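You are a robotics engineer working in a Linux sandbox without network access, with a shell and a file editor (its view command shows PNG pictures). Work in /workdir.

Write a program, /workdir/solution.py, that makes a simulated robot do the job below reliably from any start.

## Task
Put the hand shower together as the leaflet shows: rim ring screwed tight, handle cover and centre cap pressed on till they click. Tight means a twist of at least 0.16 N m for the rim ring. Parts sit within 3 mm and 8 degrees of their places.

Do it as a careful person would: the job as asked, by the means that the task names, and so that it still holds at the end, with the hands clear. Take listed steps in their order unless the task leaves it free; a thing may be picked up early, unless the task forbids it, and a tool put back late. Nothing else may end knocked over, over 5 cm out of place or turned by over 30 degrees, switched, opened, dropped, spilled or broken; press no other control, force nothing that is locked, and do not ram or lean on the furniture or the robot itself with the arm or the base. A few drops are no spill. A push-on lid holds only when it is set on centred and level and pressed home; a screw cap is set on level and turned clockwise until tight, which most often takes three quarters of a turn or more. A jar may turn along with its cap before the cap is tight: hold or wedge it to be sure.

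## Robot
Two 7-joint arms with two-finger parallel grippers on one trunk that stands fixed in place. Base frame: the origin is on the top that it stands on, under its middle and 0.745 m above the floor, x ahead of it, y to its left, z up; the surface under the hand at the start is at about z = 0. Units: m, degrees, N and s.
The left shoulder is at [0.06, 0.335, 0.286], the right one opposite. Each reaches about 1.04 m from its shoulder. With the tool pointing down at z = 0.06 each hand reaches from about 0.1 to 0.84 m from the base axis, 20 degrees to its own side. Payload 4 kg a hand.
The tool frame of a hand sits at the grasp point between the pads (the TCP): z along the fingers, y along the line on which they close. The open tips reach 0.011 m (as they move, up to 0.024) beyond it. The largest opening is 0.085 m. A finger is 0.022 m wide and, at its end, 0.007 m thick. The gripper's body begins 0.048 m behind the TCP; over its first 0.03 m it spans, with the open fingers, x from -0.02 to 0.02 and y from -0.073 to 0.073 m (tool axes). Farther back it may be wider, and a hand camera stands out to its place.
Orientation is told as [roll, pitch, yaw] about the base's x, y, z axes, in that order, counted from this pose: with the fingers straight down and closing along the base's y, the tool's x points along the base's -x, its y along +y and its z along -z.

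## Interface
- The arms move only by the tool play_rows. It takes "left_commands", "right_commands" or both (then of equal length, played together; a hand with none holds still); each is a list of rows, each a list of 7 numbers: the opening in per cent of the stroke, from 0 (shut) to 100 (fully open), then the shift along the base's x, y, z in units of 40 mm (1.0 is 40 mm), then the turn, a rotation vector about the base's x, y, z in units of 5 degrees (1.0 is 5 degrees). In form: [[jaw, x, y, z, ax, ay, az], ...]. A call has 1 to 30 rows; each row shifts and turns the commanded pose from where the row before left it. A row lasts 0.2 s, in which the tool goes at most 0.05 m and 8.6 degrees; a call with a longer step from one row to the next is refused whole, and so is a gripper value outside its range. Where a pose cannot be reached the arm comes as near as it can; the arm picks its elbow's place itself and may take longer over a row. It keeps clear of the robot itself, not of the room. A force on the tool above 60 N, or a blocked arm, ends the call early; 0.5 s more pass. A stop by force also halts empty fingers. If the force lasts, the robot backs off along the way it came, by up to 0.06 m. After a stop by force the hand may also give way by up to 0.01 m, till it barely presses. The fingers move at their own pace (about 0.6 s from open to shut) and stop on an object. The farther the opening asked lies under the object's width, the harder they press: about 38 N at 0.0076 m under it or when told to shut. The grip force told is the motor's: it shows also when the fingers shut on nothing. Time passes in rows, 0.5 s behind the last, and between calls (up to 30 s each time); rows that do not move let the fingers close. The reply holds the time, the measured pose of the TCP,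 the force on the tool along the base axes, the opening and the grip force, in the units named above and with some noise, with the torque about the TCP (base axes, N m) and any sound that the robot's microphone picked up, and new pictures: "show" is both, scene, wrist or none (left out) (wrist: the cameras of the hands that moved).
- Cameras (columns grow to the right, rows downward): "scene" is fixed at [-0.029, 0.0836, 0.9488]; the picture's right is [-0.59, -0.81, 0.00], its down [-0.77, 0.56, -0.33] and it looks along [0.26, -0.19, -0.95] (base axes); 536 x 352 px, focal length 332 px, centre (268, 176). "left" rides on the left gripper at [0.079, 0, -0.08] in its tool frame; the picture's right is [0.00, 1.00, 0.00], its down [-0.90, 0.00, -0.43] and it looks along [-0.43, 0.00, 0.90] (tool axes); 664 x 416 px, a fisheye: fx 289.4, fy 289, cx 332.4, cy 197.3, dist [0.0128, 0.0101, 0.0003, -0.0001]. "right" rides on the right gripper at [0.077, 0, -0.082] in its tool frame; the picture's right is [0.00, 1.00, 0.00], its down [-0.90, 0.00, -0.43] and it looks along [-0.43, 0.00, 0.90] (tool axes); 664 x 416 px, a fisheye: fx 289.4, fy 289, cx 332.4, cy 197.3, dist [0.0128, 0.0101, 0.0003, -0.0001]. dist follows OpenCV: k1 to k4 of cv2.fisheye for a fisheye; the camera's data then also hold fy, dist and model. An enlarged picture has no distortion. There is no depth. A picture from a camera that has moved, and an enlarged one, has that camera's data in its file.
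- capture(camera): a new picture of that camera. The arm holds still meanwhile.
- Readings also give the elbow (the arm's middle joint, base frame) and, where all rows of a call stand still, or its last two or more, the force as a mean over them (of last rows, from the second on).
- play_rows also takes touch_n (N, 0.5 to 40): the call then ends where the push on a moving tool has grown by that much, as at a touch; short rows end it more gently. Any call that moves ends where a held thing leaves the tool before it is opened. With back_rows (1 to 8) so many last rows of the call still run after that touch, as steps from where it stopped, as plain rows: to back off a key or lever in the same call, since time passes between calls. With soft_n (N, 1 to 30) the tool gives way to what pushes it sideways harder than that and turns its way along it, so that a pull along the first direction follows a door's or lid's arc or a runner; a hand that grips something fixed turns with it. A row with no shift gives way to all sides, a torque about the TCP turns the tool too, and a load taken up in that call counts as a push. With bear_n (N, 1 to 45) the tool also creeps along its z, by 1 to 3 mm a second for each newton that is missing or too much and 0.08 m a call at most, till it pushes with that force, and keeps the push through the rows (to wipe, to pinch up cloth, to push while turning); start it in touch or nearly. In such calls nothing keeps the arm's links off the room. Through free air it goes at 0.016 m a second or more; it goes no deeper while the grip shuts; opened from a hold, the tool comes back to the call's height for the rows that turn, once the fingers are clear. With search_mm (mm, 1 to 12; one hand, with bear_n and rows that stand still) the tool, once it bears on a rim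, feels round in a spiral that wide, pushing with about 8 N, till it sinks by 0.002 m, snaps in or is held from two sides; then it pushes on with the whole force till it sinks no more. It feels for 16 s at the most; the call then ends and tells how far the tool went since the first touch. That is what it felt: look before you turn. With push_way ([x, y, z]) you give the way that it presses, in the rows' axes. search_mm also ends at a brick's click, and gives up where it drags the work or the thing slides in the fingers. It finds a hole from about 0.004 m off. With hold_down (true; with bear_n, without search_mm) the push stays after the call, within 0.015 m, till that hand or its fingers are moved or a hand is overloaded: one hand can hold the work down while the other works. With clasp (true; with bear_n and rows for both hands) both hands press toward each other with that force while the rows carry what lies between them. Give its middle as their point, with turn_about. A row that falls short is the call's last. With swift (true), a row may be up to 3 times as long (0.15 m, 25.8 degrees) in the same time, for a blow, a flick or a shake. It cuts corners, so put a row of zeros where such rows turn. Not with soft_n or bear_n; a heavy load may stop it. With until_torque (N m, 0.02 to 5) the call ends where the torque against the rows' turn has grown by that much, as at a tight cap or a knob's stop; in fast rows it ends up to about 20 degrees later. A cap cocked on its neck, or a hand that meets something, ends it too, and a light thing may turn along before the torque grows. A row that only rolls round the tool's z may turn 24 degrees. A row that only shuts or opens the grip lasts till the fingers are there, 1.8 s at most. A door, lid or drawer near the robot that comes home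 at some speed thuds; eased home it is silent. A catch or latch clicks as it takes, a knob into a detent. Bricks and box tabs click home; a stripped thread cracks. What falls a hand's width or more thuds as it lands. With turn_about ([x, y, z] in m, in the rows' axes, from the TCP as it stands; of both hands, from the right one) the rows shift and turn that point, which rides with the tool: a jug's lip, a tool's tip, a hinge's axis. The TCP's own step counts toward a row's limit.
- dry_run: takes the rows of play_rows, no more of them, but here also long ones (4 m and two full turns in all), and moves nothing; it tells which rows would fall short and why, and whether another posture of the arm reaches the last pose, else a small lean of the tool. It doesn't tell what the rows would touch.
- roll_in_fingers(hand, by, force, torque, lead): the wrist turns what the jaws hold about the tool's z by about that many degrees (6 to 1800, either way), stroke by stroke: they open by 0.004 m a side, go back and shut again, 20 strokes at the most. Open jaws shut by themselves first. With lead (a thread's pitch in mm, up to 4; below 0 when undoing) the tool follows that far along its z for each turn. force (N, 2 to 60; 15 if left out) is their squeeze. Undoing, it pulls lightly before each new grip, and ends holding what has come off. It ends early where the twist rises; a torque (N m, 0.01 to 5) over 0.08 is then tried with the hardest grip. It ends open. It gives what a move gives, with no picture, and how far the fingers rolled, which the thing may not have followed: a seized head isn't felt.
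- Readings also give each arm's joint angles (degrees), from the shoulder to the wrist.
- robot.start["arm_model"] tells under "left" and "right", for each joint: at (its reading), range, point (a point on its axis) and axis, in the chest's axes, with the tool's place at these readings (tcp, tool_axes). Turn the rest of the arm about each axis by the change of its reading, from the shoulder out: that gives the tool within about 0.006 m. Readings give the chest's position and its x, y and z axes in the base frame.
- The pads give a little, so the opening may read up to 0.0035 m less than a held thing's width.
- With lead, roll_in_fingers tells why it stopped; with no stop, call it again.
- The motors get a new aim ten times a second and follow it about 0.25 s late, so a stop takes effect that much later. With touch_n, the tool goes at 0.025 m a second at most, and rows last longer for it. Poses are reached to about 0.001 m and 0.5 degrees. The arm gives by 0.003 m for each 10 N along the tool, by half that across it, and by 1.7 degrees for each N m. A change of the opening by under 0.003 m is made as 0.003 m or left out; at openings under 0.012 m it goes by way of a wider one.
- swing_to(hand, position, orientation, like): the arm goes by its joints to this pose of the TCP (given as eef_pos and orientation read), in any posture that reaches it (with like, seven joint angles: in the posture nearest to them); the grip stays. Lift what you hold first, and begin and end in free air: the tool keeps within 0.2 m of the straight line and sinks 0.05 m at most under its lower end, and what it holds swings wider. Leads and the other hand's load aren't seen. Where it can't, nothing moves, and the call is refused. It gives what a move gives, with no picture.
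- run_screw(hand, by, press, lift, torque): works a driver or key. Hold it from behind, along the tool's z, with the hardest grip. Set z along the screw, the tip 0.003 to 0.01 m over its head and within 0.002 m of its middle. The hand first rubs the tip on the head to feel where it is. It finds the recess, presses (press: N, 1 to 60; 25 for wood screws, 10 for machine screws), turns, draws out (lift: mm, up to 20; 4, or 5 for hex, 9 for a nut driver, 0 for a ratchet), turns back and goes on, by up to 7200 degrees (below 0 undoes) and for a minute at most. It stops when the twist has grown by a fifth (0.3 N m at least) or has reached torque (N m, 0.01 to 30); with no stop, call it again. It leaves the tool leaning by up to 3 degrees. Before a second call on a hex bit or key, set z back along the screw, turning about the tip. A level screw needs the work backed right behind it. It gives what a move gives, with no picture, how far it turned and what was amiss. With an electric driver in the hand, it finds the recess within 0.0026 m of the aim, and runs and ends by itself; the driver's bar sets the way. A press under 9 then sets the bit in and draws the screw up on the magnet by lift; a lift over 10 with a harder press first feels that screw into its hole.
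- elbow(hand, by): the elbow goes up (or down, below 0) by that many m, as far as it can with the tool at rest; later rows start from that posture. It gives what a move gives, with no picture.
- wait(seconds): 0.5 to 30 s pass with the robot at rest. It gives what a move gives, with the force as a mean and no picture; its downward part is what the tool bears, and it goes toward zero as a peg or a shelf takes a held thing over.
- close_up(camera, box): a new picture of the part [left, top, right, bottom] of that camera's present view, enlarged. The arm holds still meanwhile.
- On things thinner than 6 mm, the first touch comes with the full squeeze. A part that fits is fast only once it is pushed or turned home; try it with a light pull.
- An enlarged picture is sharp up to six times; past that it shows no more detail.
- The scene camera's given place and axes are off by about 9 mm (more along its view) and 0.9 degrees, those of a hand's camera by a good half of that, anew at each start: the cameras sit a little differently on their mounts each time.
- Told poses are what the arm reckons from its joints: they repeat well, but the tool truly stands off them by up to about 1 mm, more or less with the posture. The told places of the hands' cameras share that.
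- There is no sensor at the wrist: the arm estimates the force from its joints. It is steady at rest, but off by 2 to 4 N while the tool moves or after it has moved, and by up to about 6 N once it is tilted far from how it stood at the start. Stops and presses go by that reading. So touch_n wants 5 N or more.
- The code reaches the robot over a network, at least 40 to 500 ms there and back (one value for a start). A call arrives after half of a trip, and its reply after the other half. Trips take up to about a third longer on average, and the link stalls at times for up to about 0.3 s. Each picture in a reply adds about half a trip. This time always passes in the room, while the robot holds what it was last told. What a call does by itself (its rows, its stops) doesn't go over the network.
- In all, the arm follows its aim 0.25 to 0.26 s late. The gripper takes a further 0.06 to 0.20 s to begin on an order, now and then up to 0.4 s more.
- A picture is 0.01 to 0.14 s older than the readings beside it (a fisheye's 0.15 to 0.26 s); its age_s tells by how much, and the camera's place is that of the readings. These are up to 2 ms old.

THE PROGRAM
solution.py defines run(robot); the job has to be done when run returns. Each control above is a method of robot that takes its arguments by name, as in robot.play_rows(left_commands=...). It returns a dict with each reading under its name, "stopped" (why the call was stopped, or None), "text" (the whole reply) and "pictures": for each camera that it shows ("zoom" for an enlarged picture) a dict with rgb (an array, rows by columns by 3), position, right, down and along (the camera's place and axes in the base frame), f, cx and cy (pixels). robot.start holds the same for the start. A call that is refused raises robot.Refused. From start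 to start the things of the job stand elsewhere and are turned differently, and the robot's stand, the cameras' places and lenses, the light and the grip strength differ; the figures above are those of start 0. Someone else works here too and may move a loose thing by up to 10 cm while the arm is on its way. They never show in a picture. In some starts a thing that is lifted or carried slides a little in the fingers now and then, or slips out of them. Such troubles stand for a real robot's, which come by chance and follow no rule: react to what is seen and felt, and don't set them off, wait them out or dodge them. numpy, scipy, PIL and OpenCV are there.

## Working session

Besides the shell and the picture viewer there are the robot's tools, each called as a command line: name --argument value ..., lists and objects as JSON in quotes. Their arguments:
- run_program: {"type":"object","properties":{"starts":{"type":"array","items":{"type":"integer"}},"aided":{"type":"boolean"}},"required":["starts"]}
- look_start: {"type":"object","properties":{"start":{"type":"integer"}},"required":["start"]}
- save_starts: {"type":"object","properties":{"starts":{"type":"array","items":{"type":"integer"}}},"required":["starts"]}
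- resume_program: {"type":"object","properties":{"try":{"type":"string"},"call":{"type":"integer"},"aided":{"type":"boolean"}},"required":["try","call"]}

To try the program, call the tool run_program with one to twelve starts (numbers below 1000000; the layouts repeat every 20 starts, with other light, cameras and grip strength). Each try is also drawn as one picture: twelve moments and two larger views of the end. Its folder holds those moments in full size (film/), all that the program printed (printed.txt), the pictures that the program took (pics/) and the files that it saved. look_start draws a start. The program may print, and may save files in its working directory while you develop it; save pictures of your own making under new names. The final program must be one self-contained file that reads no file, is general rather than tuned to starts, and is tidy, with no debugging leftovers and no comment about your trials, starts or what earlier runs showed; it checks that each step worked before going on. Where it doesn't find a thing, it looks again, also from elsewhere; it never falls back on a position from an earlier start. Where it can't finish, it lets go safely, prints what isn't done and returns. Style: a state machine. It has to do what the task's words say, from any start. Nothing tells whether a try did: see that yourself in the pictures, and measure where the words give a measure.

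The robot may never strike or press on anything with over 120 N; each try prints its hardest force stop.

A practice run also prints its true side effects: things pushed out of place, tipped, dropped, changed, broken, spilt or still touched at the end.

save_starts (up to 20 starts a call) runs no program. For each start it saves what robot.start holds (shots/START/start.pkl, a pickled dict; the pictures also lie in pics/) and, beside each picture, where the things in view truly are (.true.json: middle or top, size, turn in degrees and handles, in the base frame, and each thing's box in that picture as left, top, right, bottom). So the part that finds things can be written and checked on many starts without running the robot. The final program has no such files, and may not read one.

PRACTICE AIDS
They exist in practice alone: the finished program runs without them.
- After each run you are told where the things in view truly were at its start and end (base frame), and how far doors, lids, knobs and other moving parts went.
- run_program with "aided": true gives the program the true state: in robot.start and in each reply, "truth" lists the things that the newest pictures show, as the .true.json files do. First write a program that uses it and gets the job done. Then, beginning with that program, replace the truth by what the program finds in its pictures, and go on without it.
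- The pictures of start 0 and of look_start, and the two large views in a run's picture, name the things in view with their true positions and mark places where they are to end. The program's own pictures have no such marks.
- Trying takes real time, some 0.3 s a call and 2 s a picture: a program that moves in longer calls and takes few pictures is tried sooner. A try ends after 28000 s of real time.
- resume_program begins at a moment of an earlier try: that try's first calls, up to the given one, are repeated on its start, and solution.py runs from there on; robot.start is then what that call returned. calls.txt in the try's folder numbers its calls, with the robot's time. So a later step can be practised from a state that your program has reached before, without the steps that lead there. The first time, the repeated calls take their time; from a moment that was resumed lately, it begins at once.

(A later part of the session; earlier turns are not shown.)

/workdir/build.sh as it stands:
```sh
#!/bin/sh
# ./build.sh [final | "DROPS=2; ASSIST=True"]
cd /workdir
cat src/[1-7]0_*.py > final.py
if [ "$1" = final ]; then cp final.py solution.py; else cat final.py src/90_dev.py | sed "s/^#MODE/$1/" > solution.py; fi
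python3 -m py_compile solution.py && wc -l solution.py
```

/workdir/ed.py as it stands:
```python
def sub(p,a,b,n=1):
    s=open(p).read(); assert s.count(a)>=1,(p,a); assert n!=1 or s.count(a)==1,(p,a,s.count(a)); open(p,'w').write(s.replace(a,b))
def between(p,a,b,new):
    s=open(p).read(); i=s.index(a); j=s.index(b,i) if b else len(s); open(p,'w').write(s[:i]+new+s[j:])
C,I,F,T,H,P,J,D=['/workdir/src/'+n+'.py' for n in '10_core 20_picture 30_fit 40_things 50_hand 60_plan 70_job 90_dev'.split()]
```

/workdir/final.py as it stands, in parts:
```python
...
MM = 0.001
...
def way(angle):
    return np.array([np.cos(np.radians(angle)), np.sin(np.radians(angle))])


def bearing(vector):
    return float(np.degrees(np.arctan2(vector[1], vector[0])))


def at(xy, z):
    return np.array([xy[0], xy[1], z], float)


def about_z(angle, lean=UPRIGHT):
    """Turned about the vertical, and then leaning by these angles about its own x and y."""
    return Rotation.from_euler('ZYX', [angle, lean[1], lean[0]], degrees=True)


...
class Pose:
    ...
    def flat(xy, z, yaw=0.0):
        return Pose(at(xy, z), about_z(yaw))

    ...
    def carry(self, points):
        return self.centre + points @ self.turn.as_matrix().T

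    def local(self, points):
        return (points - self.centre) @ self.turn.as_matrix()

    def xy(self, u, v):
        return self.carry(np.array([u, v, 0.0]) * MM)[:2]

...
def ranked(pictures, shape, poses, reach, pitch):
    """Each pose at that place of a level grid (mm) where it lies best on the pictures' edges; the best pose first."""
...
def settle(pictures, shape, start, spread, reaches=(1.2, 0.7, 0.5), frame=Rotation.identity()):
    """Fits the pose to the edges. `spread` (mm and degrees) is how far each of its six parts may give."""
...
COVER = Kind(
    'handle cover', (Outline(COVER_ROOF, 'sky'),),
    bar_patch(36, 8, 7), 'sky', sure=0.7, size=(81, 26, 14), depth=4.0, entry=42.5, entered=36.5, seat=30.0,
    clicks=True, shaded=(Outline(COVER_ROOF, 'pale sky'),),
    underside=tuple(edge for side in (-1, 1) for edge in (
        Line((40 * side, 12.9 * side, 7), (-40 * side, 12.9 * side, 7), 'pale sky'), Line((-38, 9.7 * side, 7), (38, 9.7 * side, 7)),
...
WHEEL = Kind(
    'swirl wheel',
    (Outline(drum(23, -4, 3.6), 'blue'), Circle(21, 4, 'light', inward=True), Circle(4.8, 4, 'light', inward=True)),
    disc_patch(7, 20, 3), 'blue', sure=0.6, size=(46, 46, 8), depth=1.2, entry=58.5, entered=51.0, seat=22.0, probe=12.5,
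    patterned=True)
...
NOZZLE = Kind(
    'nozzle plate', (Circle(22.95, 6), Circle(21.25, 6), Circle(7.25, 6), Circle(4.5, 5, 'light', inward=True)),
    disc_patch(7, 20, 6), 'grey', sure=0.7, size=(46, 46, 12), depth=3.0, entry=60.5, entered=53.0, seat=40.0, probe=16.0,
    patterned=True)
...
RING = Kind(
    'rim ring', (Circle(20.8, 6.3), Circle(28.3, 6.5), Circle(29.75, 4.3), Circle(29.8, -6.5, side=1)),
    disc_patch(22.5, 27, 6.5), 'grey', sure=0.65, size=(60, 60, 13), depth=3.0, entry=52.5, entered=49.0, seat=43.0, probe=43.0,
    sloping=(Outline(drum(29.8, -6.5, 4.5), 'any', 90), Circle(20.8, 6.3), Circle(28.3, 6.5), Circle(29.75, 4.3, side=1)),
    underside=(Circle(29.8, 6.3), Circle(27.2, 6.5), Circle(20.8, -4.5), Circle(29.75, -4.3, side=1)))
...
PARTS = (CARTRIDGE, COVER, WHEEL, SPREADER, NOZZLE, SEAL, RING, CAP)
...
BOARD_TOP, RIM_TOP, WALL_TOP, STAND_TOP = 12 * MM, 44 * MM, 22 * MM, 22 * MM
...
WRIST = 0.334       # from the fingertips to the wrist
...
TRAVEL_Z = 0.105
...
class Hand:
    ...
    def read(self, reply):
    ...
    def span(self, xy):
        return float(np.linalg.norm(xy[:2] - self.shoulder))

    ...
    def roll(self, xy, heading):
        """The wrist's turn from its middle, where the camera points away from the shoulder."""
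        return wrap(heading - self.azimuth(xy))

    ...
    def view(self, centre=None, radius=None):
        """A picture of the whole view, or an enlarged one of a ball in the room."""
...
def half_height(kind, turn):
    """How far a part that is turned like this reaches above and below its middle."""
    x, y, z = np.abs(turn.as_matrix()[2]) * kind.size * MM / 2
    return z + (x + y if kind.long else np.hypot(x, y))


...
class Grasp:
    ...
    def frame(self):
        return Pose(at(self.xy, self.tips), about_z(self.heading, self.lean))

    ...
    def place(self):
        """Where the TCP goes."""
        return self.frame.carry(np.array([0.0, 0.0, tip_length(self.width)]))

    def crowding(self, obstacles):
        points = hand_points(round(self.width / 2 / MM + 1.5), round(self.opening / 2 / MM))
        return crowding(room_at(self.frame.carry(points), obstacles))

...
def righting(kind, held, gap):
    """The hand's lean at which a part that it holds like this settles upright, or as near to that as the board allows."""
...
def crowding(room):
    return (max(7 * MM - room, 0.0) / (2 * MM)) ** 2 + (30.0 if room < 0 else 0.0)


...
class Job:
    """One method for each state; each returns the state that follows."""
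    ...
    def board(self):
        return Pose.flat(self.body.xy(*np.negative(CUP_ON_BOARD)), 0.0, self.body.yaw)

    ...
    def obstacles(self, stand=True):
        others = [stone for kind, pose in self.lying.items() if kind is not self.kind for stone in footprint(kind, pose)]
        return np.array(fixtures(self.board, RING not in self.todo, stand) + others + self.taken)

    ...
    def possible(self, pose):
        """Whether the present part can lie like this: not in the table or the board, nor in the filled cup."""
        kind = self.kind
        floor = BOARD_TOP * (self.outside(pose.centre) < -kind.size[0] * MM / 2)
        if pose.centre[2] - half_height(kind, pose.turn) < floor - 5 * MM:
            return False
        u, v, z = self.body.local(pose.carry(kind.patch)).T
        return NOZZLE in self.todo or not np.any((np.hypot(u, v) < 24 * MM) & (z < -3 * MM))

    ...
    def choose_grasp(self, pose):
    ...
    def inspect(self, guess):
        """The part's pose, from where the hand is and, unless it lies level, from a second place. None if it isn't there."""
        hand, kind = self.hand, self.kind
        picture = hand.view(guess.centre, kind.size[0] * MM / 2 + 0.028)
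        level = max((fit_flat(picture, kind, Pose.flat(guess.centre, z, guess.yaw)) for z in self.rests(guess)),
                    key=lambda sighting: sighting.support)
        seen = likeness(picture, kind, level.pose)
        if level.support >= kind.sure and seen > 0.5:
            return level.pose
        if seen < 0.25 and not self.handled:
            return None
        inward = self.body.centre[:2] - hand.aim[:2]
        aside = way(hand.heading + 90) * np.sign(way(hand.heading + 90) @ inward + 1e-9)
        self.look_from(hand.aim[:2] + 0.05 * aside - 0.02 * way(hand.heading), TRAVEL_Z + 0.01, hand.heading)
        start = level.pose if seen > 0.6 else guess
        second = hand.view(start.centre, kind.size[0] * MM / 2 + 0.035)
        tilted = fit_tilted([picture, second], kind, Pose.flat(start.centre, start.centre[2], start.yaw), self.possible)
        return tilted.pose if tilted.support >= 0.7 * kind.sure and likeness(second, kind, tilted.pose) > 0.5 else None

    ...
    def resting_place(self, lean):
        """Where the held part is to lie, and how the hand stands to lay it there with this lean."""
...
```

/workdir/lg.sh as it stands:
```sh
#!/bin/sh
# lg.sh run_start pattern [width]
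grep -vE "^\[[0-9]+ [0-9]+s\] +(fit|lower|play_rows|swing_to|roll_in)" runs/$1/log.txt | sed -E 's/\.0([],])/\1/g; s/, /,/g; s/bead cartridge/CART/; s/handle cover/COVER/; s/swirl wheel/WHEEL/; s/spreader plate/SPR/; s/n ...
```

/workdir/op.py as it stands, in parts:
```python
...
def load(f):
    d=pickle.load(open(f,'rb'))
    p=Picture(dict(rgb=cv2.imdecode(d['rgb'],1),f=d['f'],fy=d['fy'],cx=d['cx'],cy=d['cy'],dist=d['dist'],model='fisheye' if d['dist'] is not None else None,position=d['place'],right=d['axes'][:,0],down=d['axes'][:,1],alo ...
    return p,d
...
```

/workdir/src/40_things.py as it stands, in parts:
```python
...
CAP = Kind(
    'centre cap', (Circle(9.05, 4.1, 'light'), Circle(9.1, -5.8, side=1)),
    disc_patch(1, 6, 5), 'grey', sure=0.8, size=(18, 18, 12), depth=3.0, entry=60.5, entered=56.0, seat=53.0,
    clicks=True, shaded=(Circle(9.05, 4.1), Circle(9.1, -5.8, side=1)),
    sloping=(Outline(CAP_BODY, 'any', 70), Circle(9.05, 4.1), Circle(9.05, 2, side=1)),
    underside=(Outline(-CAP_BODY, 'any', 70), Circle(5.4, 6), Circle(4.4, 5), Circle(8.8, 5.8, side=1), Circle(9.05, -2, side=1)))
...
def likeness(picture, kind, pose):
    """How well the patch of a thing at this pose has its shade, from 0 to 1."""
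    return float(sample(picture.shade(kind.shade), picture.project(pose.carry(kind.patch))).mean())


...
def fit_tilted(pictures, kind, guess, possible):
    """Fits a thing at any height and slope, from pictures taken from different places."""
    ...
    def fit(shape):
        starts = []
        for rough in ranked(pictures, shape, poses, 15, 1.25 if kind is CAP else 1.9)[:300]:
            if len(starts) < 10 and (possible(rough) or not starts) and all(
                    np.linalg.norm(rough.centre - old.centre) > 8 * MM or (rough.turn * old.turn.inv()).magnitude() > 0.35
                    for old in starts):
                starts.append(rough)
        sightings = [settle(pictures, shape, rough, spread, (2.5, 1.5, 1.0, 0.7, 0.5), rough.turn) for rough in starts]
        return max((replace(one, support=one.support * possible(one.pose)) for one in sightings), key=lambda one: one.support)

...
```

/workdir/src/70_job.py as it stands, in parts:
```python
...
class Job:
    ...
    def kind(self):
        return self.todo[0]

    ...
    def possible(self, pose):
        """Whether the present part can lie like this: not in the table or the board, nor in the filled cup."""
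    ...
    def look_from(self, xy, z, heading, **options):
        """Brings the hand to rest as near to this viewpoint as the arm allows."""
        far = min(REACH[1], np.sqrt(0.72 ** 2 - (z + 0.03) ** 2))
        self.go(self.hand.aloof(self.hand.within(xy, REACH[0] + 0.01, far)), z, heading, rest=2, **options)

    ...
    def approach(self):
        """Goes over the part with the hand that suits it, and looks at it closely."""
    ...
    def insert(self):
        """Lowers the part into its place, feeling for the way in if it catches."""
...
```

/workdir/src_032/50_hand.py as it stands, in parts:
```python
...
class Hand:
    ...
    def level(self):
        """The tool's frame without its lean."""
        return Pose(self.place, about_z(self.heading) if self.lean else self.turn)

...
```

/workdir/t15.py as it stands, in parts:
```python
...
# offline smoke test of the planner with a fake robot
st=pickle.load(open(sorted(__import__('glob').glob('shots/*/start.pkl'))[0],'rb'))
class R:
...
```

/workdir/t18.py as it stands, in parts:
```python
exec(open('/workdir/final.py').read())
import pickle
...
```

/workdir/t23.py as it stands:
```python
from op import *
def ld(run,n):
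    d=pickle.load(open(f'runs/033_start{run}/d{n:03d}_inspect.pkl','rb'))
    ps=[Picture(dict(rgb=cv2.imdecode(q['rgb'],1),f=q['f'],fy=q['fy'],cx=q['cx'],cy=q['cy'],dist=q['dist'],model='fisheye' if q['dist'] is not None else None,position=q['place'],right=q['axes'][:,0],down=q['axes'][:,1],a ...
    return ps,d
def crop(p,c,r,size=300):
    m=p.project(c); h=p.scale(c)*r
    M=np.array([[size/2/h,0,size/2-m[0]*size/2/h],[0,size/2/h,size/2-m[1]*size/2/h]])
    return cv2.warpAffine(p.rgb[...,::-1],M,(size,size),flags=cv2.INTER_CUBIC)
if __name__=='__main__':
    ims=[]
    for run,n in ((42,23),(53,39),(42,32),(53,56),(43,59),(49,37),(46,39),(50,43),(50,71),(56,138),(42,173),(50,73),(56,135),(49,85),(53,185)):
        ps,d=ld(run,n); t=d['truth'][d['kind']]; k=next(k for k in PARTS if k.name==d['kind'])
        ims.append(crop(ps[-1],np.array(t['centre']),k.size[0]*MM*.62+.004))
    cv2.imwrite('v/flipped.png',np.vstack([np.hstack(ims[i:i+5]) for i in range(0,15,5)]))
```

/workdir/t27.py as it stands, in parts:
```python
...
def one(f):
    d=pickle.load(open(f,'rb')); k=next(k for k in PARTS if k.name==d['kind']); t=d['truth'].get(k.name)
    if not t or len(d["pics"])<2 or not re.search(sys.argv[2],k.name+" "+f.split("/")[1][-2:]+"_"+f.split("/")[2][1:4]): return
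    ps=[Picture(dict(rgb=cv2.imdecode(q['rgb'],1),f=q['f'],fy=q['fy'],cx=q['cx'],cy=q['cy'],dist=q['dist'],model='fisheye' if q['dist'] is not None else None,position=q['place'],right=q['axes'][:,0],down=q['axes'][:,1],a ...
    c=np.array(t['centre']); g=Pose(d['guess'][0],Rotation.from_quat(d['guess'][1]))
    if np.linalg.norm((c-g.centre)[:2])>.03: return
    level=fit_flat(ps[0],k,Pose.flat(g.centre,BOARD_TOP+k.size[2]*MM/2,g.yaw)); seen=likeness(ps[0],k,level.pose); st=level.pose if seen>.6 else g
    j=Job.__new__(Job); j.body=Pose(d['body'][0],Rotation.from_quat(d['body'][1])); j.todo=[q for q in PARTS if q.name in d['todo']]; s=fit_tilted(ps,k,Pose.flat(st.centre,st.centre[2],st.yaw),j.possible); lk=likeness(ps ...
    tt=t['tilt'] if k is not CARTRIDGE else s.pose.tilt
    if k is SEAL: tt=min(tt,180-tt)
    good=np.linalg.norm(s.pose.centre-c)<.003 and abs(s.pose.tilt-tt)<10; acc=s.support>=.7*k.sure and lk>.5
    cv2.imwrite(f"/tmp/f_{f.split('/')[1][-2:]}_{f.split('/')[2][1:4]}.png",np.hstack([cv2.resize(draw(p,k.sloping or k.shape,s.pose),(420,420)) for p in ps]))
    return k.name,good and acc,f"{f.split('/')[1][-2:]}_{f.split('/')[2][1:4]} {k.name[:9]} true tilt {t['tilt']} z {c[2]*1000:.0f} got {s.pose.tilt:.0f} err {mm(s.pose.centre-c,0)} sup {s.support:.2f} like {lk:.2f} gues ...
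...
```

View /workdir/v/c.png

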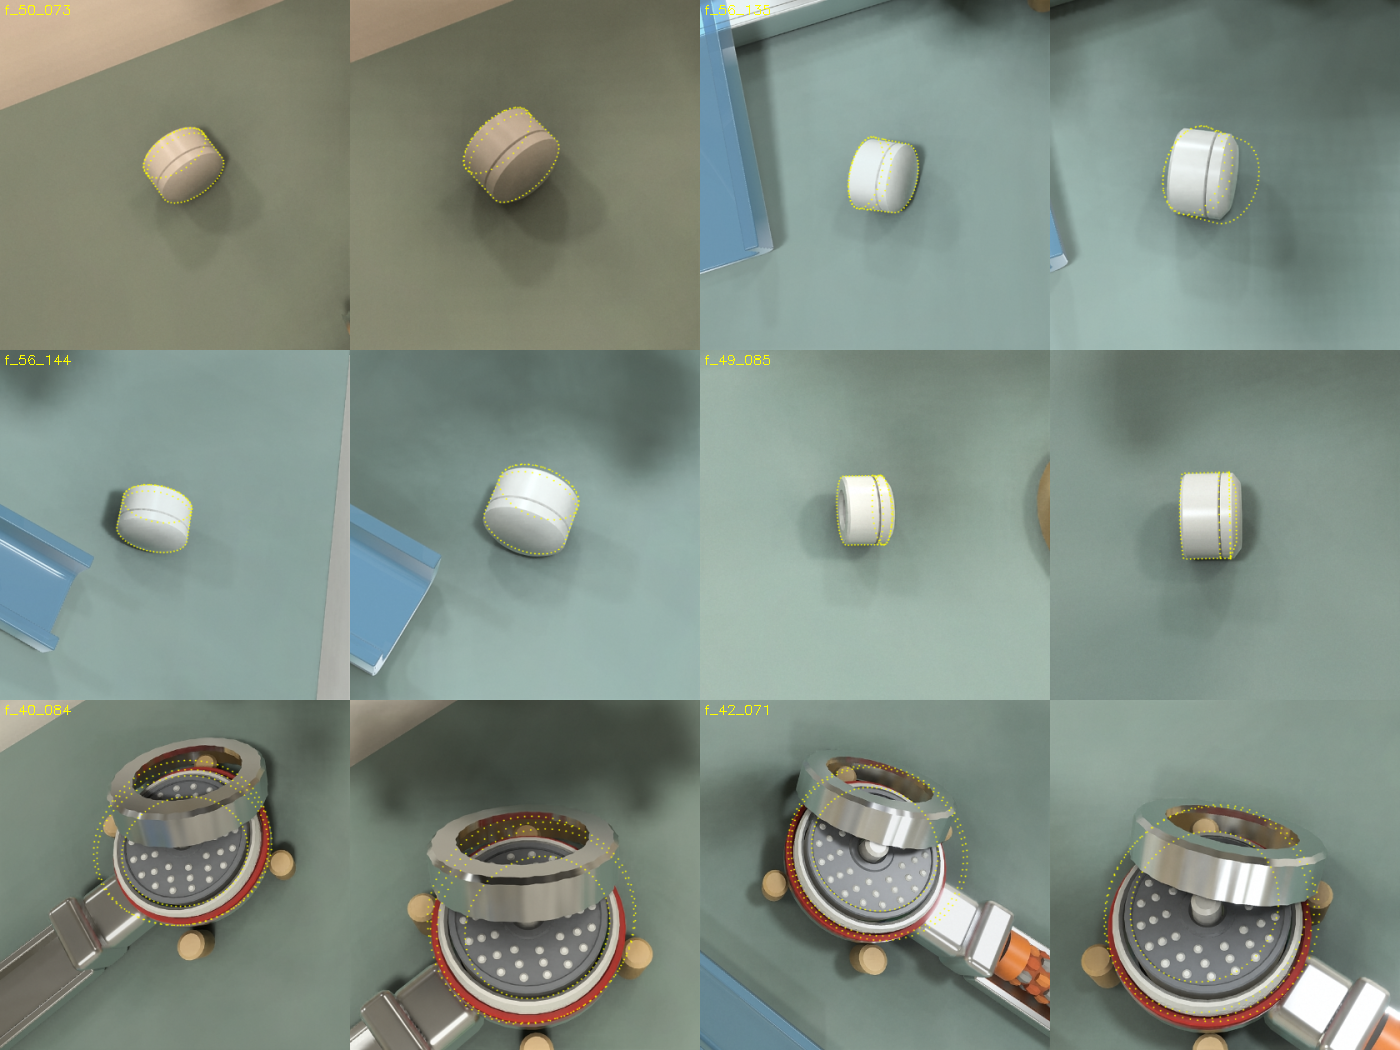

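```bash
cd /workdir; cat > /tmp/e.py <<'E'
import sys; sys.path.insert(0,'/workdir')
from ed import *
between(T,"        starts = []\n","        return max((replace(one",'''        starts = {}
        for rough in ranked(pictures, shape, poses, 15, 1.25 if kind is CAP else 1.9):
            slope = (round(rough.tilt / 15), round(bearing(rough.up) / 60) % 6 * (rough.tilt > 5))
            if slope not in starts and len(starts) < 20 and (possible(rough) or not starts):
                starts[slope] = rough
        sightings = [settle(pictures, shape, rough, spread, (2.5, 1.5, 1.0, 0.7, 0.5), rough.turn) for rough in starts.values()]
''')
E
python3 /tmp/e.py; ./build.sh; export OMP_NUM_THREADS=1 OPENBLAS_NUM_THREADS=1; time python3 t27.py 033 "50_073|56_135|56_144|53_185|49_085|40_084|42_071|52_075|52_087|53_180|43_169|52_094|cover (42|56)|wheel 53" | sed 's/\.0\([],]\)/\1/g' | cut -c1-150
```

```text
1821 solution.py
handle cover 2 / 2
swirl wheel 3 / 3
rim ring 0 / 5
    40_084 rim ring true tilt 39 z 40 got 8 err [19, -13, -2] sup 0.54 like 0.81 guess off 0 level 0.44 180 ACC
    42_071 rim ring true tilt 46 z 38 got 15 err [-9, -23, 7] sup 0.51 like 0.67 guess off 2 level 0.47 180 ACC
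    52_075 rim ring true tilt 45 z 38 got 30 err [1, -28, 15] sup 0.49 like 0.60 guess off 0 level 0.45 0 ACC
    52_087 rim ring true tilt 47 z 38 got 31 err [13, -22, 0] sup 0.47 like 0.73 guess off 0 level 0.46 180 ACC
    52_094 rim ring true tilt 47 z 38 got 44 err [1, 2, 2] sup 0.54 like 0.34 guess off 1 level 0.38 180 rej
centre cap 5 / 7
    43_169 centre ca true tilt 0 z 55 got 109 err [-15, 9, -7] sup 0.53 like 1.00 guess off 6 level 0.59 180 rej
    56_135 centre ca true tilt 85 z 21 got 80 err [3, 0, 2] sup 0.65 like 0.63 guess off 3 level 0.32 180 ACC
real	2m58.600s
user	5m44.161s
sys	0m0.663s
```

```bash
cd /workdir; cat > /tmp/e.py <<'E'
import sys; sys.path.insert(0,'/workdir')
from ed import *
sub(J,"start = level.pose if seen > 0.6 else guess","start = level.pose if seen > 0.6 and self.possible(level.pose) else guess")
sub(J,"(np.hypot(u, v) < 24 * MM)","(np.hypot(u, v) < (30 if kind is CAP else 24) * MM)")
s=open('/workdir/t27.py').read()
j="j=Job.__new__(Job); j.body=Pose(d['body'][0],Rotation.from_quat(d['body'][1])); j.todo=[q for q in PARTS if q.name in d['todo']]; "
s=s.replace(j,'').replace("    level=fit_flat","    "+j+"level=fit_flat").replace("if seen>.6 else g","if seen>.6 and j.possible(level.pose) else g")
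open('/workdir/t27.py','w').write(s)
E
python3 /tmp/e.py; ./build.sh; export OMP_NUM_THREADS=1 OPENBLAS_NUM_THREADS=1; time python3 t27.py 033 "40_084|42_071|52_075|52_087|43_169|52_094" | sed 's/\.0\([],]\)/\1/g' | cut -c1-150
cat > t29.py <<'E'
import time,sys,pickle,glob
exec(open('/workdir/final.py').read())
st=pickle.load(open(sorted(glob.glob('shots/*/start.pkl'))[0],'rb'))
class R:
    start=st
    class Refused(Exception): pass
for body in (Pose.flat((.329,-.130),RIM_TOP,-45.),Pose.flat((.24,-.025),RIM_TOP,-90.)):
  j=Job(R()); j.body=body; j.hand=j.hands[1]
  for k,uv,tilt in ((COVER,(120,70),180),(WHEEL,(-100,40),180),(NOZZLE,(70,-57),180),(RING,(0,80),180),(CAP,(90,-65),180),(CAP,(90,-65),85),(WHEEL,(-100,40),90)):
    j.todo=list(PARTS[PARTS.index(k):]); t=time.time(); turn=about_z(20.,(tilt,0.)); pose=Pose(at(body.xy(*uv),BOARD_TOP+half_height(k,turn)),turn)
    g=j.choose_grasp(pose); h=j.hand=g.hand; h.place=g.place; h.turn=g.frame.turn; h.gap=g.width
    j.held=Pose(Pose(h.place,h.turn).local(pose.centre),h.turn.inv()*pose.turn); lean=righting(k,j.held,h.gap); spot,q=j.resting_place(lean)
    w=q.frame.carry(np.array([0,0,WRIST])); tn=q.frame.turn
    low=q.place[2]+tn.apply(j.held.centre)[2]-half_height(k,tn*j.held.turn)
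    print(k.name[:9],tilt,h.side[0],'lean',g.lean[1],'cost %.1f'%g.cost,'-> lean',lean[1],'left %.0f'%Pose(spot,tn*j.held.turn).tilt,'uv',np.round(j.board.local(at(spot,0))[:2]*1000),'span %.2f wrist %.2f roll %.0f'%(h.span(q.place),h.span(w),h.roll(w,q.heading)),'fall %.0f'%((low-BOARD_TOP)*1000-4),'crowd %.1f'%q.crowding(j.obstacles()),'t %.1f'%(time.time()-t))
E
python3 t29.py
```

```text
1821 solution.py
rim ring 1 / 5
    42_071 rim ring true tilt 46 z 38 got 17 err [-11, -23, 7] sup 0.50 like 0.71 guess off 2 level 0.47 180 ACC
    52_075 rim ring true tilt 45 z 38 got 31 err [0, -28, 14] sup 0.49 like 0.59 guess off 0 level 0.45 0 ACC
    52_087 rim ring true tilt 47 z 38 got 46 err [-0, 1, -0] sup 0.75 like 0.42 guess off 0 level 0.46 180 rej
    52_094 rim ring true tilt 47 z 38 got 47 err [0, 1, 0] sup 0.73 like 0.33 guess off 1 level 0.38 180 rej
centre cap 1 / 1
handle co 180 l lean 25.0 cost 16.5 -> lean -85.0 left 70 uv [30. 60.] span 0.58 wrist 0.28 roll 12 fall -2 crowd 0.2 t 0.2
swirl whe 180 l lean 25.0 cost 1.3 -> lean -77.0 left 78 uv [60. 75.] span 0.61 wrist 0.30 roll 8 fall 6 crowd 0.0 t 0.9
nozzle pl 180 l lean 25.0 cost 2.7 -> lean -79.0 left 76 uv [45. 75.] span 0.59 wrist 0.29 roll 9 fall 6 crowd 0.7 t 0.4
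rim ring 180 l lean 25.0 cost 1.9 -> lean -82.0 left 73 uv [45. 75.] span 0.60 wrist 0.29 roll 9 fall 7 crowd 0.0 t 0.5
centre ca 180 l lean 25.0 cost 3.3 -> lean -74.0 left 81 uv [-30.  75.] span 0.51 wrist 0.25 roll 45 fall 6 crowd 1.5 t 1.1
centre ca 85 l lean 0.0 cost 1.1 -> lean -60.0 left 25 uv [75. 60.] span 0.61 wrist 0.35 roll -18 fall -1 crowd 0.0 t 0.2
swirl whe 90 l lean 0.0 cost 1.1 -> lean -65.0 left 25 uv [-150.  -75.] span 0.44 wrist 0.26 roll -74 fall -5 crowd 0.2 t 1.2
handle co 180 l lean 25.0 cost 14.8 -> lean -85.0 left 70 uv [30. 60.] span 0.49 wrist 0.28 roll -67 fall -2 crowd 0.2 t 0.4
swirl whe 180 l lean 25.0 cost 1.2 -> lean -77.0 left 78 uv [120.  75.] span 0.58 wrist 0.34 roll -54 fall 6 crowd 0.0 t 0.7
nozzle pl 180 l lean 25.0 cost 2.6 -> lean -79.0 left 76 uv [165. -75.] span 0.56 wrist 0.26 roll 5 fall 6 crowd 0.0 t 0.7
rim ring 180 l lean 25.0 cost 4.0 -> lean -82.0 left 73 uv [165. -75.] span 0.57 wrist 0.26 roll 5 fall 7 crowd 0.0 t 0.6
centre ca 180 l lean 25.0 cost 3.1 -> lean -74.0 left 81 uv [225.   0.] span 0.64 wrist 0.47 roll 69 fall 6 crowd 0.0 t 1.1
centre ca 85 l lean 0.0 cost 1.1 -> lean -60.0 left 25 uv [165. -45.] span 0.56 wrist 0.30 roll -1 fall -1 crowd 0.0 t 0.1
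swirl whe 90 l lean 0.0 cost 1.1 -> lean -65.0 left 25 uv [240.   0.] span 0.65 wrist 0.37 roll -4 fall -5 crowd 0.0 t 0.8
real	1m16.114s
user	2m26.792s
sys	0m0.407s
```

```bash
cd /workdir; cat > /tmp/e.py <<'E'
import sys; sys.path.insert(0,'/workdir')
from ed import *
between(J,"        inward = self.body.centre[:2] - hand.aim[:2]","    def approach(self):",'''        if self.troubles % 2:
            self.look_from(hand.aim, TRAVEL_Z + 0.01, hand.heading - np.copysign(60.0, hand.roll(hand.aim, hand.heading)))
        else:
            aside = way(hand.heading + 90) * np.sign(way(hand.heading + 90) @ (self.body.centre - hand.aim)[:2] + 1e-9)
            self.look_from(hand.aim[:2] + 0.05 * aside - 0.02 * way(hand.heading), TRAVEL_Z + 0.01, hand.heading)
        start = level.pose if seen > 0.6 and self.possible(level.pose) else guess
        second = hand.view(start.centre, kind.size[0] * MM / 2 + 0.035)
        tilted = fit_tilted([picture, second], kind, Pose.flat(start.centre, start.centre[2], start.yaw), self.possible)
        fits, seen = tilted.support / kind.sure, likeness(second, kind, tilted.pose)
        return tilted.pose if (fits >= 1 and seen > 0.25) or (fits >= (0.8 if kind is RING else 0.7) and seen > 0.5) else None

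''')
E
python3 /tmp/e.py; ./build.sh 'FLIP="cover wheel spreader nozzle ring cap"'
```

```text
1824 solution.py
```

run_program --starts '[60,63,71]' --aided true

```text
start 60: the program ran to its end; ended at 1007 s after 431 calls; force stops 0; side effects: none; picture: runs/037_start60/film.png
truly, at the start (base frame, m): bead cartridge middle [0.158, -0.166, 0.02], turned 94.0 degrees; swirl wheel middle [0.133, 0.158, 0.015], turned -165.0 degrees; spreader plate middle [0.313, -0.067, 0.016], turned -22.0 degrees; nozzle plate middle [0.146, 0.093, 0.018], turned 9.0 degrees; rim seal middle [0.215, 0.165, 0.022], turned -90.0 degrees; handle cover middle [0.26, -0.25, 0.019], turned 142.0 degrees; rim ring middle [0.151, 0.008, 0.019], turned -88.0 degrees; centre cap middle [0.174, -0.232, 0.018], turned 179.0 degrees; hand shower leaflet middle [0.506, -0.041, 0.133], turned -90.0 degrees; blue pyjama top middle [0.464, -0.46, 0.039], its own corners (two of the hem, then the upper outer ends) [[0.32, -0.581, 0.002], [0.608, -0.58, 0.002], [0.534, -0.481, 0.047], [0.396, -0.476, 0.047]], the middle of its top edge [0.465, -0.56, 0.047], 43% lying open; folded pyjama top middle [0.464, -0.472, 0.01], turned -91.0 degrees; hand shower board middle [0.26, -0.06, 0.015], turned -90.0 degrees; shower body middle [0.24, -0.092, 0.033], turned -90.0 degrees
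truly, at the end (base frame, m): bead cartridge middle [0.158, -0.166, 0.02], turned 94.0 degrees; swirl wheel middle [0.132, 0.158, 0.015], turned -165.0 degrees; spreader plate middle [0.335, -0.14, 0.016], turned -29.0 degrees; nozzle plate middle [0.279, -0.342, 0.018], turned 23.0 degrees; rim seal middle [0.215, 0.165, 0.022], turned -90.0 degrees; handle cover middle [0.233, -0.266, 0.019], turned 130.0 degrees; rim ring middle [0.329, -0.072, 0.019], turned -27.0 degrees; centre cap middle [0.265, -0.308, 0.018], turned -141.0 degrees; blue pyjama top middle [0.464, -0.46, 0.039], its own corners (two of the hem, then the upper outer ends) [[0.32, -0.581, 0.002], [0.608, -0.58, 0.002], [0.534, -0.481, 0.047], [0.396, -0.476, 0.047]], the middle of its top edge [0.465, -0.56, 0.047], 43% lying open; folded pyjama top middle [0.464, -0.472, 0.01], turned -91.0 degrees
handle cover inverted true tilt 180 asides 1 troubles 0
GAVE UP handle cover False
GAVE UP swirl wheel True
spreader plate inverted true tilt 180 asides 2 troubles 1
spreader plate restored true tilt 0 asides 1 troubles 1
GAVE UP nozzle plate True
rim ring inverted true tilt 180 asides 1 troubles 0
GAVE UP rim ring False
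GAVE UP centre cap True
Not done: bead cartridge, rim seal

start 63: the program ran to its end; ended at 1535 s after 621 calls; force stops 0; side effects: none; picture: runs/037_start63/film.png
truly, at the start (base frame, m): bead cartridge middle [0.456, -0.432, 0.021], turned 21.0 degrees; swirl wheel middle [0.237, 0.114, 0.011], turned -48.0 degrees; spreader plate middle [0.286, -0.03, 0.016], turned -96.0 degrees; nozzle plate middle [0.206, -0.214, 0.018], turned 78.0 degrees; rim seal middle [0.141, -0.049, 0.022], turned -45.0 degrees; handle cover middle [0.352, -0.117, 0.019], turned 103.0 degrees; rim ring middle [0.48, -0.23, 0.019], turned -66.0 degrees; centre cap middle [0.52, -0.286, 0.018], turned -15.0 degrees; hand shower leaflet middle [0.52, -0.006, 0.133], turned -46.0 degrees; shower body middle [0.341, -0.214, 0.033], turned -45.0 degrees; hand shower board middle [0.332, -0.177, 0.015], turned -45.0 degrees; blue pyjama top middle [0.759, -0.315, 0.039], its own corners (two of the hem, then the upper outer ends) [[0.743, -0.503, 0.002], [0.946, -0.298, 0.002], [0.824, -0.281, 0.047], [0.723, -0.375, 0.047]], the middle of its top edge [0.831, -0.385, 0.047], 43% lying open; folded pyjama top middle [0.768, -0.324, 0.01], turned -46.0 degrees
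truly, at the end (base frame, m): bead cartridge middle [0.456, -0.43, 0.02], turned 20.0 degrees; swirl wheel middle [0.418, -0.159, 0.016], turned -13.0 degrees; spreader plate middle [0.169, -0.122, 0.016], turned -147.0 degrees; nozzle plate middle [0.333, -0.305, 0.035], turned -121.0 degrees; rim seal middle [0.141, -0.049, 0.022], turned -45.0 degrees; handle cover middle [0.45, -0.337, 0.019], turned 45.0 degrees; rim ring middle [0.094, 0.119, 0.007], turned -115.0 degrees; centre cap middle [0.229, 0.034, 0.018], turned 149.0 degrees
handle cover inverted true tilt 180 asides 1 troubles 0
handle cover restored true tilt 0 asides 1 troubles 0
swirl wheel inverted true tilt 180 asides 1 troubles 0
swirl wheel restored true tilt 0 asides 1 troubles 1
spreader plate inverted true tilt 180 asides 3 troubles 4
spreader plate restored true tilt 0 asides 1 troubles 4
nozzle plate inverted true tilt 180 asides 2 troubles 3
GAVE UP nozzle plate False
rim ring inverted true tilt 180 asides 0 troubles 1
GAVE UP rim ring False
centre cap inverted true tilt 173 asides 2 troubles 0
centre cap restored true tilt 0 asides 2 troubles 1
Not done: bead cartridge, rim seal

start 71: the program ran to its end; ended at 1030 s after 458 calls; force stops 0; side effects: none; picture: runs/037_start71/film.png
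truly, at the start (base frame, m): bead cartridge middle [0.59, -0.248, 0.021], turned -180.0 degrees; swirl wheel middle [0.227, 0.098, 0.016], turned -111.0 degrees; spreader plate middle [0.254, -0.203, 0.016], turned 77.0 degrees; nozzle plate middle [0.401, -0.05, 0.018], turned -157.0 degrees; rim seal middle [0.177, -0.014, 0.022], turned -45.0 degrees; handle cover middle [0.552, -0.33, 0.019], turned 145.0 degrees; rim ring middle [0.454, -0.345, 0.019], turned 5.0 degrees; centre cap middle [0.342, -0.24, 0.018], turned -16.0 degrees; hand shower leaflet middle [0.52, 0.046, 0.133], turned -46.0 degrees; shower body middle [0.376, -0.178, 0.033], turned -45.0 degrees; hand shower board middle [0.368, -0.141, 0.015], turned -45.0 degrees
truly, at the end (base frame, m): bead cartridge middle [0.59, -0.25, 0.02], turned -180.0 degrees; swirl wheel middle [0.249, 0.092, 0.016], turned -111.0 degrees; spreader plate middle [0.205, -0.09, 0.016], turned 44.0 degrees; nozzle plate middle [0.385, -0.063, 0.018], turned -56.0 degrees; rim seal middle [0.177, -0.014, 0.022], turned -45.0 degrees; handle cover middle [0.462, -0.167, 0.019], turned 90.0 degrees; rim ring middle [0.509, -0.342, 0.019], turned -97.0 degrees; centre cap middle [0.481, -0.257, 0.018], turned -112.0 degrees
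handle cover inverted true tilt 180 asides 1 troubles 0
handle cover restored true tilt 0 asides 1 troubles 0
swirl wheel inverted true tilt 180 asides 1 troubles 0
swirl wheel restored true tilt 0 asides 1 troubles 0
spreader plate inverted true tilt 180 asides 1 troubles 0
spreader plate restored true tilt 0 asides 1 troubles 0
nozzle plate inverted true tilt 180 asides 4 troubles 4
nozzle plate restored true tilt 0 asides 1 troubles 4
rim ring inverted true tilt 180 asides 1 troubles 0
rim ring restored true tilt 0 asides 3 troubles 2
centre cap inverted true tilt 180 asides 1 troubles 0
centre cap restored true tilt 0 asides 2 troubles 0
Not done: bead cartridge, rim seal
```

```bash
cd /workdir; cat > lg2.sh <<'E'
#!/bin/sh
# very condensed log
./lg.sh $1 "${2:-.}" 400 | grep -vE "recover|confirm|calibrate|find_board|survey |approach .*SURVEY|\] (approach|pick|set_aside|insert|check|press|tighten).*!!" | sed -E 's/^\[([0-9]+) [0-9]+s\] +/\1 /; s/\| ([lr]) \[[^]]*\] hd (-?[0-9]+) gap/\1 hd\2 g/; s/ yaw -?[0-9.]+//g; s/ -> / >/; s/INSPECT //; s/views /v/; s/ tilt / t/g; s/approach/app/; s/TROUBLE/!!/' | cut -c1-${3:-130}
E
chmod +x lg2.sh; ./lg2.sh 037_start60 "COVER|WHEEL|NOZ|RING|CAP" | grep -v "^[0-9]* app" | head -90
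```

```text
29 pick COVER >SET_ASIDE l hd143 g 26.0 held [-13,0,-29.3] t155.1 TRUE [260,-250,85] t0
36 set_aside COVER >APPROACH l hd-30 g 36.8  TRUE [216,-276,19] t180
38 d006 COVER ok v1 got [216.2,-275.5,19] 180 true [216,-276,19] 180 body [251,-24]
40 d008 COVER ok v1 got [216.1,-275.9,19] 180 true [216,-276,19] 180 body [251,-24]
42 SURVEY d010 COVER ok got [218,-275] true [216,-276,19] t180
44 d011 COVER ok v1 got [216.1,-275.7,19] 180 true [216,-276,19] 180 body [251,-24]
45 !! COVER the move ended early (out of reach)
47 !! COVER the move ended early (out of reach)
49 !! COVER the move ended early (out of reach)
51 !! COVER the move ended early (out of reach)
52 !! COVER the move ended early (out of reach)
53 !! COVER the move ended early (out of reach)
55 !! WHEEL it found no way there; nothing moved
56 !! WHEEL the move ended early (out of reach)
57 !! WHEEL the move ended early (out of reach)
58 !! WHEEL the move ended early (out of reach)
59 !! WHEEL the move ended early (out of reach)
60 !! WHEEL the move ended early (out of reach)
142 pick NOZ >SET_ASIDE l hd-90 g 46.0 held [-0.3,0,-21.7] t155.0 TRUE [145,93,86] t0
149 set_aside NOZ >APPROACH l hd-30 g 56.8  TRUE [277,-340,18] t0
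153 d029 NOZ ok v2 got None None true [277,-340,18] 0 body [315,37]
153 !! NOZ it is not where it was seen
156 SURVEY d032 NOZ ok got [279,-342] true [277,-340,18] t0
158 d033 NOZ ok v1 got [276.2,-339.6,18] 0 true [277,-340,18] 0 body [315,37]
159 !! NOZ the move ended early (out of reach)
161 !! NOZ the move ended early (out of reach)
163 !! NOZ the move ended early (out of reach)
164 !! NOZ the move ended early (out of reach)
165 !! NOZ the move ended early (out of reach)
178 pick RING >SET_ASIDE l hd-60 g 59.5 held [-0.2,0,-19.4] t154.7 TRUE [151,8,88] t0
185 set_aside RING >APPROACH l hd-90 g 70.5  TRUE [332,-2,19] t180
187 d036 RING ok v1 got [330.6,-1.6,18.5] 180 true [332,-2,19] 180 body [-23,92]
189 SURVEY d038 RING ok got [333,-1] true [332,-2,19] t180
191 d039 RING ok v1 got [330.5,-1.8,18.5] 180 true [332,-2,19] 180 body [-23,92]
201 pick RING >SET_ASIDE l hd-130 g 59.5 held [-0.3,-0,-19.1] t154.7 TRUE [332,-1,89] t180
208 set_aside RING >APPROACH l hd-90 g 70.5  TRUE [323,-73,19] t180
212 d041 RING ok v2 got None None true [323,-73,19] 180 body [48,83]
212 !! RING it is not where it was seen
215 SURVEY d044 RING ok got [323,-72] true [323,-73,19] t180
217 d045 RING ok v1 got [323.1,-73.1,18.5] 180 true [323,-73,19] 180 body [48,83]
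227 pick RING >SET_ASIDE l hd-70 g 60.1 held [0,-0,-19.4] t154.8 TRUE [324,-73,87] t180
234 set_aside RING >APPROACH l hd-30 g 71.6  TRUE [277,-325,29] t158
238 d047 RING ok v2 got None None true [277,-325,29] 158 body [300,37]
238 !! RING it is not where it was seen
241 SURVEY d050 RING WRONG got [278,-341] true [277,-325,29] t158
245 d051 RING ok v2 got [276.5,-325,28.2] 159 true [277,-325,29] 158 body [300,37]
249 d054 RING ok v2 got [276.3,-324.8,29.1] 157 true [277,-325,29] 158 body [300,37]
256 pick RING >SET_ASIDE l hd57 g 60.8 held [-2.7,-0,-16.2] t167.9 TRUE [276,-323,91] t158
263 set_aside RING >APPROACH l hd-90 g 71.2  TRUE [331,-54,19] t180
267 d057 RING ok v2 got None None true [331,-54,19] 180 body [29,91]
267 !! RING it is not where it was seen
270 SURVEY d060 RING ok got [334,-54] true [331,-54,19] t180
272 d061 RING ok v1 got [329.9,-54.5,18.5] 180 true [331,-54,19] 180 body [29,91]
282 pick RING >SET_ASIDE l hd-90 g 60.1 held [-1,0,-18.7] t154.8 TRUE [330,-54,89] t180
289 set_aside RING >APPROACH l hd-90 g 71.6  TRUE [325,-73,19] t180
293 d063 RING ok v2 got None None true [325,-73,19] 180 body [48,85]
293 !! RING it is not where it was seen
296 SURVEY d066 RING ok got [325,-71] true [325,-73,19] t180
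298 d067 RING ok v1 got [324.1,-73,18.5] 180 true [325,-73,19] 180 body [48,85]
308 pick RING >SET_ASIDE l hd-70 g 60.1 held [0.2,-0,-18.8] t154.7 TRUE [325,-73,88] t180
315 set_aside RING >APPROACH l hd-90 g 70.9  TRUE [340,-73,19] t180
319 d069 RING ok v2 got None None true [340,-73,19] 180 body [48,100]
319 !! RING it is not where it was seen
322 SURVEY d072 RING ok got [339,-72] true [340,-73,19] t180
324 d073 RING ok v1 got [338.8,-72.9,18.5] 180 true [340,-73,19] 180 body [48,100]
330 pick RING >SET_ASIDE l hd-100 g 60.1 held [0.4,0,-18.9] t154.9 TRUE [339,-73,88] t180
337 set_aside RING >APPROACH l hd-90 g 70.9  TRUE [329,-72,19] t180
341 d075 RING ok v2 got None None true [329,-72,19] 180 body [47,89]
341 !! RING it is not where it was seen
350 pick CAP >SET_ASIDE l hd-30 g 17.5 held [0.4,0,-25.1] t154.8 TRUE [173,-232,83] t0
357 set_aside CAP >APPROACH l hd-30 g 28.3  TRUE [265,-308,18] t0
359 d079 CAP ok v1 got [265.1,-307.4,18] 0 true [265,-308,18] 0 body [283,25]
361 d081 CAP ok v1 got [264.8,-307.3,18] 0 true [265,-308,18] 0 body [283,25]
364 !! CAP the fingers met something on their way down
369 d083 CAP ok v1 got [264.8,-307.2,18] 0 true [265,-308,18] 0 body [283,25]
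376 !! CAP the fingers met something on their way down
382 d085 CAP ok v1 got [264.8,-307.3,18] 0 true [265,-308,18] 0 body [283,25]
389 !! CAP the fingers met something on their way down
395 d087 CAP ok v1 got [264.8,-307.2,18] 0 true [265,-308,18] 0 body [283,25]
402 !! CAP the fingers met something on their way down
407 d089 CAP ok v1 got [264.8,-307.5,18] 0 true [265,-308,18] 0 body [283,25]
414 !! CAP the fingers met something on their way down
419 d091 CAP ok v1 got [265.1,-307.2,18] 0 true [265,-308,18] 0 body [283,25]
423 !! CAP the fingers met something on their way down
```

```bash
cd /workdir; L=runs/037_start60/log.txt; grep -E "^\[(4[2-7]|14[2-9]|15[6-9]|20[1-8]|35[0-7]|36[1-4]) " $L | grep -v " fit " | sed -E 's/\.0([],])/\1/g; s/, /,/g' | cut -c1-260 | grep -vE "INSPECT|SURVEY|confirm|recover"; sed -n '43,46p' runs/037_start60/calls.txt | cut -c1-200
```

```text
[42 100s] survey handle cover -> APPROACH | l [210.6,-59,300.8] hd -0 gap 85.2 {'handle': [218,-275],'swirl ': [140,153],'spread': [314,-66],'nozzle': [145,94],'rim ri': [151,9],'centre': [176,-233],'bead c': [160,-166],'rim se': [215,167]} TRUE [216,-276,19] 
[44 108s] approach handle cover -> PICK | l [222.1,-273.4,105.3] hd -30 gap 85.2 grasp left hd 151 tips 17.6 cost 15.7 TRUE [216,-276,19] tilt 180 yaw 150.0
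[45 112s] pick handle cover -> !! the move ended early (out of reach) | l [215.5,-257.9,106.1] hd -126 gap 35.2  TRUE [216,-276,19] tilt 180 yaw 150.0
[45 112s] TROUBLE handle cover the move ended early (out of reach)
[47 114s] TROUBLE handle cover the move ended early (out of reach)
[142 291s] pick nozzle plate -> SET_ASIDE | l [144.9,83.1,105.3] hd -90 gap 46.0 held [-0.3,0,-21.7] tilt 155.0 yaw 89.9 TRUE [145,93,86] tilt 0 yaw 9.0
[146 303s]       lower from [236.5,-296.7,71.3] to 45.6: touch=False at [236.2,-296.8,47.5] tips 25.5 part z 25.8
[149 309s] set_aside nozzle plate -> APPROACH | l [236,-296.7,105.6] hd -30 gap 56.8  TRUE [277,-340,18] tilt 0 yaw 23.0
[156 326s] survey nozzle plate -> APPROACH | l [207.8,-60.7,300.5] hd 0 gap 84.8 {'nozzle': [279,-342],'rim ri': [151,9],'centre': [176,-232],'bead c': [160,-166],'rim se': [215,167]} TRUE [277,-340,18] tilt 0 yaw 23.0
[158 333s] approach nozzle plate -> PICK | l [276.7,-338.4,105.6] hd -50 gap 84.8 grasp left hd 30 tips 17.6 cost 6.2 TRUE [277,-340,18] tilt 0 yaw 23.0
[159 334s] pick nozzle plate -> !! the move ended early (out of reach) | l [277.5,-337.3,104.8] hd -32 gap 54.9  TRUE [277,-340,18] tilt 0 yaw 23.0
[159 334s] TROUBLE nozzle plate the move ended early (out of reach)
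[201 402s] pick rim ring -> SET_ASIDE | l [325.5,-8.1,105.7] hd -130 gap 59.5 held [-0.3,-0,-19.1] tilt 154.7 yaw 127.1 TRUE [332,-1,89] tilt 180 yaw 125.0
[205 412s]       lower from [335.5,-9.9,78] to 52.3: touch=False at [335.3,-10.1,52.5] tips 33.3 part z 33.4
[208 418s] set_aside rim ring -> APPROACH | l [335.4,-8.9,105] hd -90 gap 70.5  TRUE [323,-73,19] tilt 180 yaw 141.0
[350 871s] pick centre cap -> SET_ASIDE | l [181.4,-236.7,106] hd -30 gap 17.5 held [0.4,0,-25.1] tilt 154.8 yaw 32.6 TRUE [173,-232,83] tilt 0 yaw 179.0
[354 880s]     play_rows {'touch_n': 6.0} -> stopped in row 13 (left hand): the force on the tool changed by as much as was asked; the commanded pose now lies on the row's line,as far along as the tool got
[354 880s]       lower from [227.9,-290,59.4] to 34.7: touch=True at [228.5,-290.5,40.5] tips 15.7 part z 15.4
[357 886s] set_aside centre cap -> APPROACH | l [227.4,-290,104.2] hd -30 gap 28.3  TRUE [265,-308,18] tilt 0 yaw -141.0
[361 891s] approach centre cap -> PICK | l [264.4,-307.8,104.4] hd 20 gap 84.8 grasp left hd 20 tips 17.6 cost 4.3 TRUE [265,-308,18] tilt 0 yaw -141.0
[364 897s]     play_rows {'touch_n': 6.0} -> stopped in row 7 (left hand): the force on the tool changed by as much as was asked; the commanded pose now lies on the row's line,as far along as the tool got
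[364 897s]       lower from [274.7,-303.9,55.1] to 40.0: touch=True at [275,-304.1,50.9] tips 26.7
[364 897s] pick centre cap -> !! the fingers met something on their way down | l [275,-304.1,50.9] hd 20 gap 27.2  TRUE [265,-308,18] tilt 0 yaw -141.0
[364 897s] TROUBLE centre cap the fingers met something on their way down
43 108.3 s play_rows
44 108.4 s close_up
45 112.3 s play_rows
46 113.6 s play_rows
```

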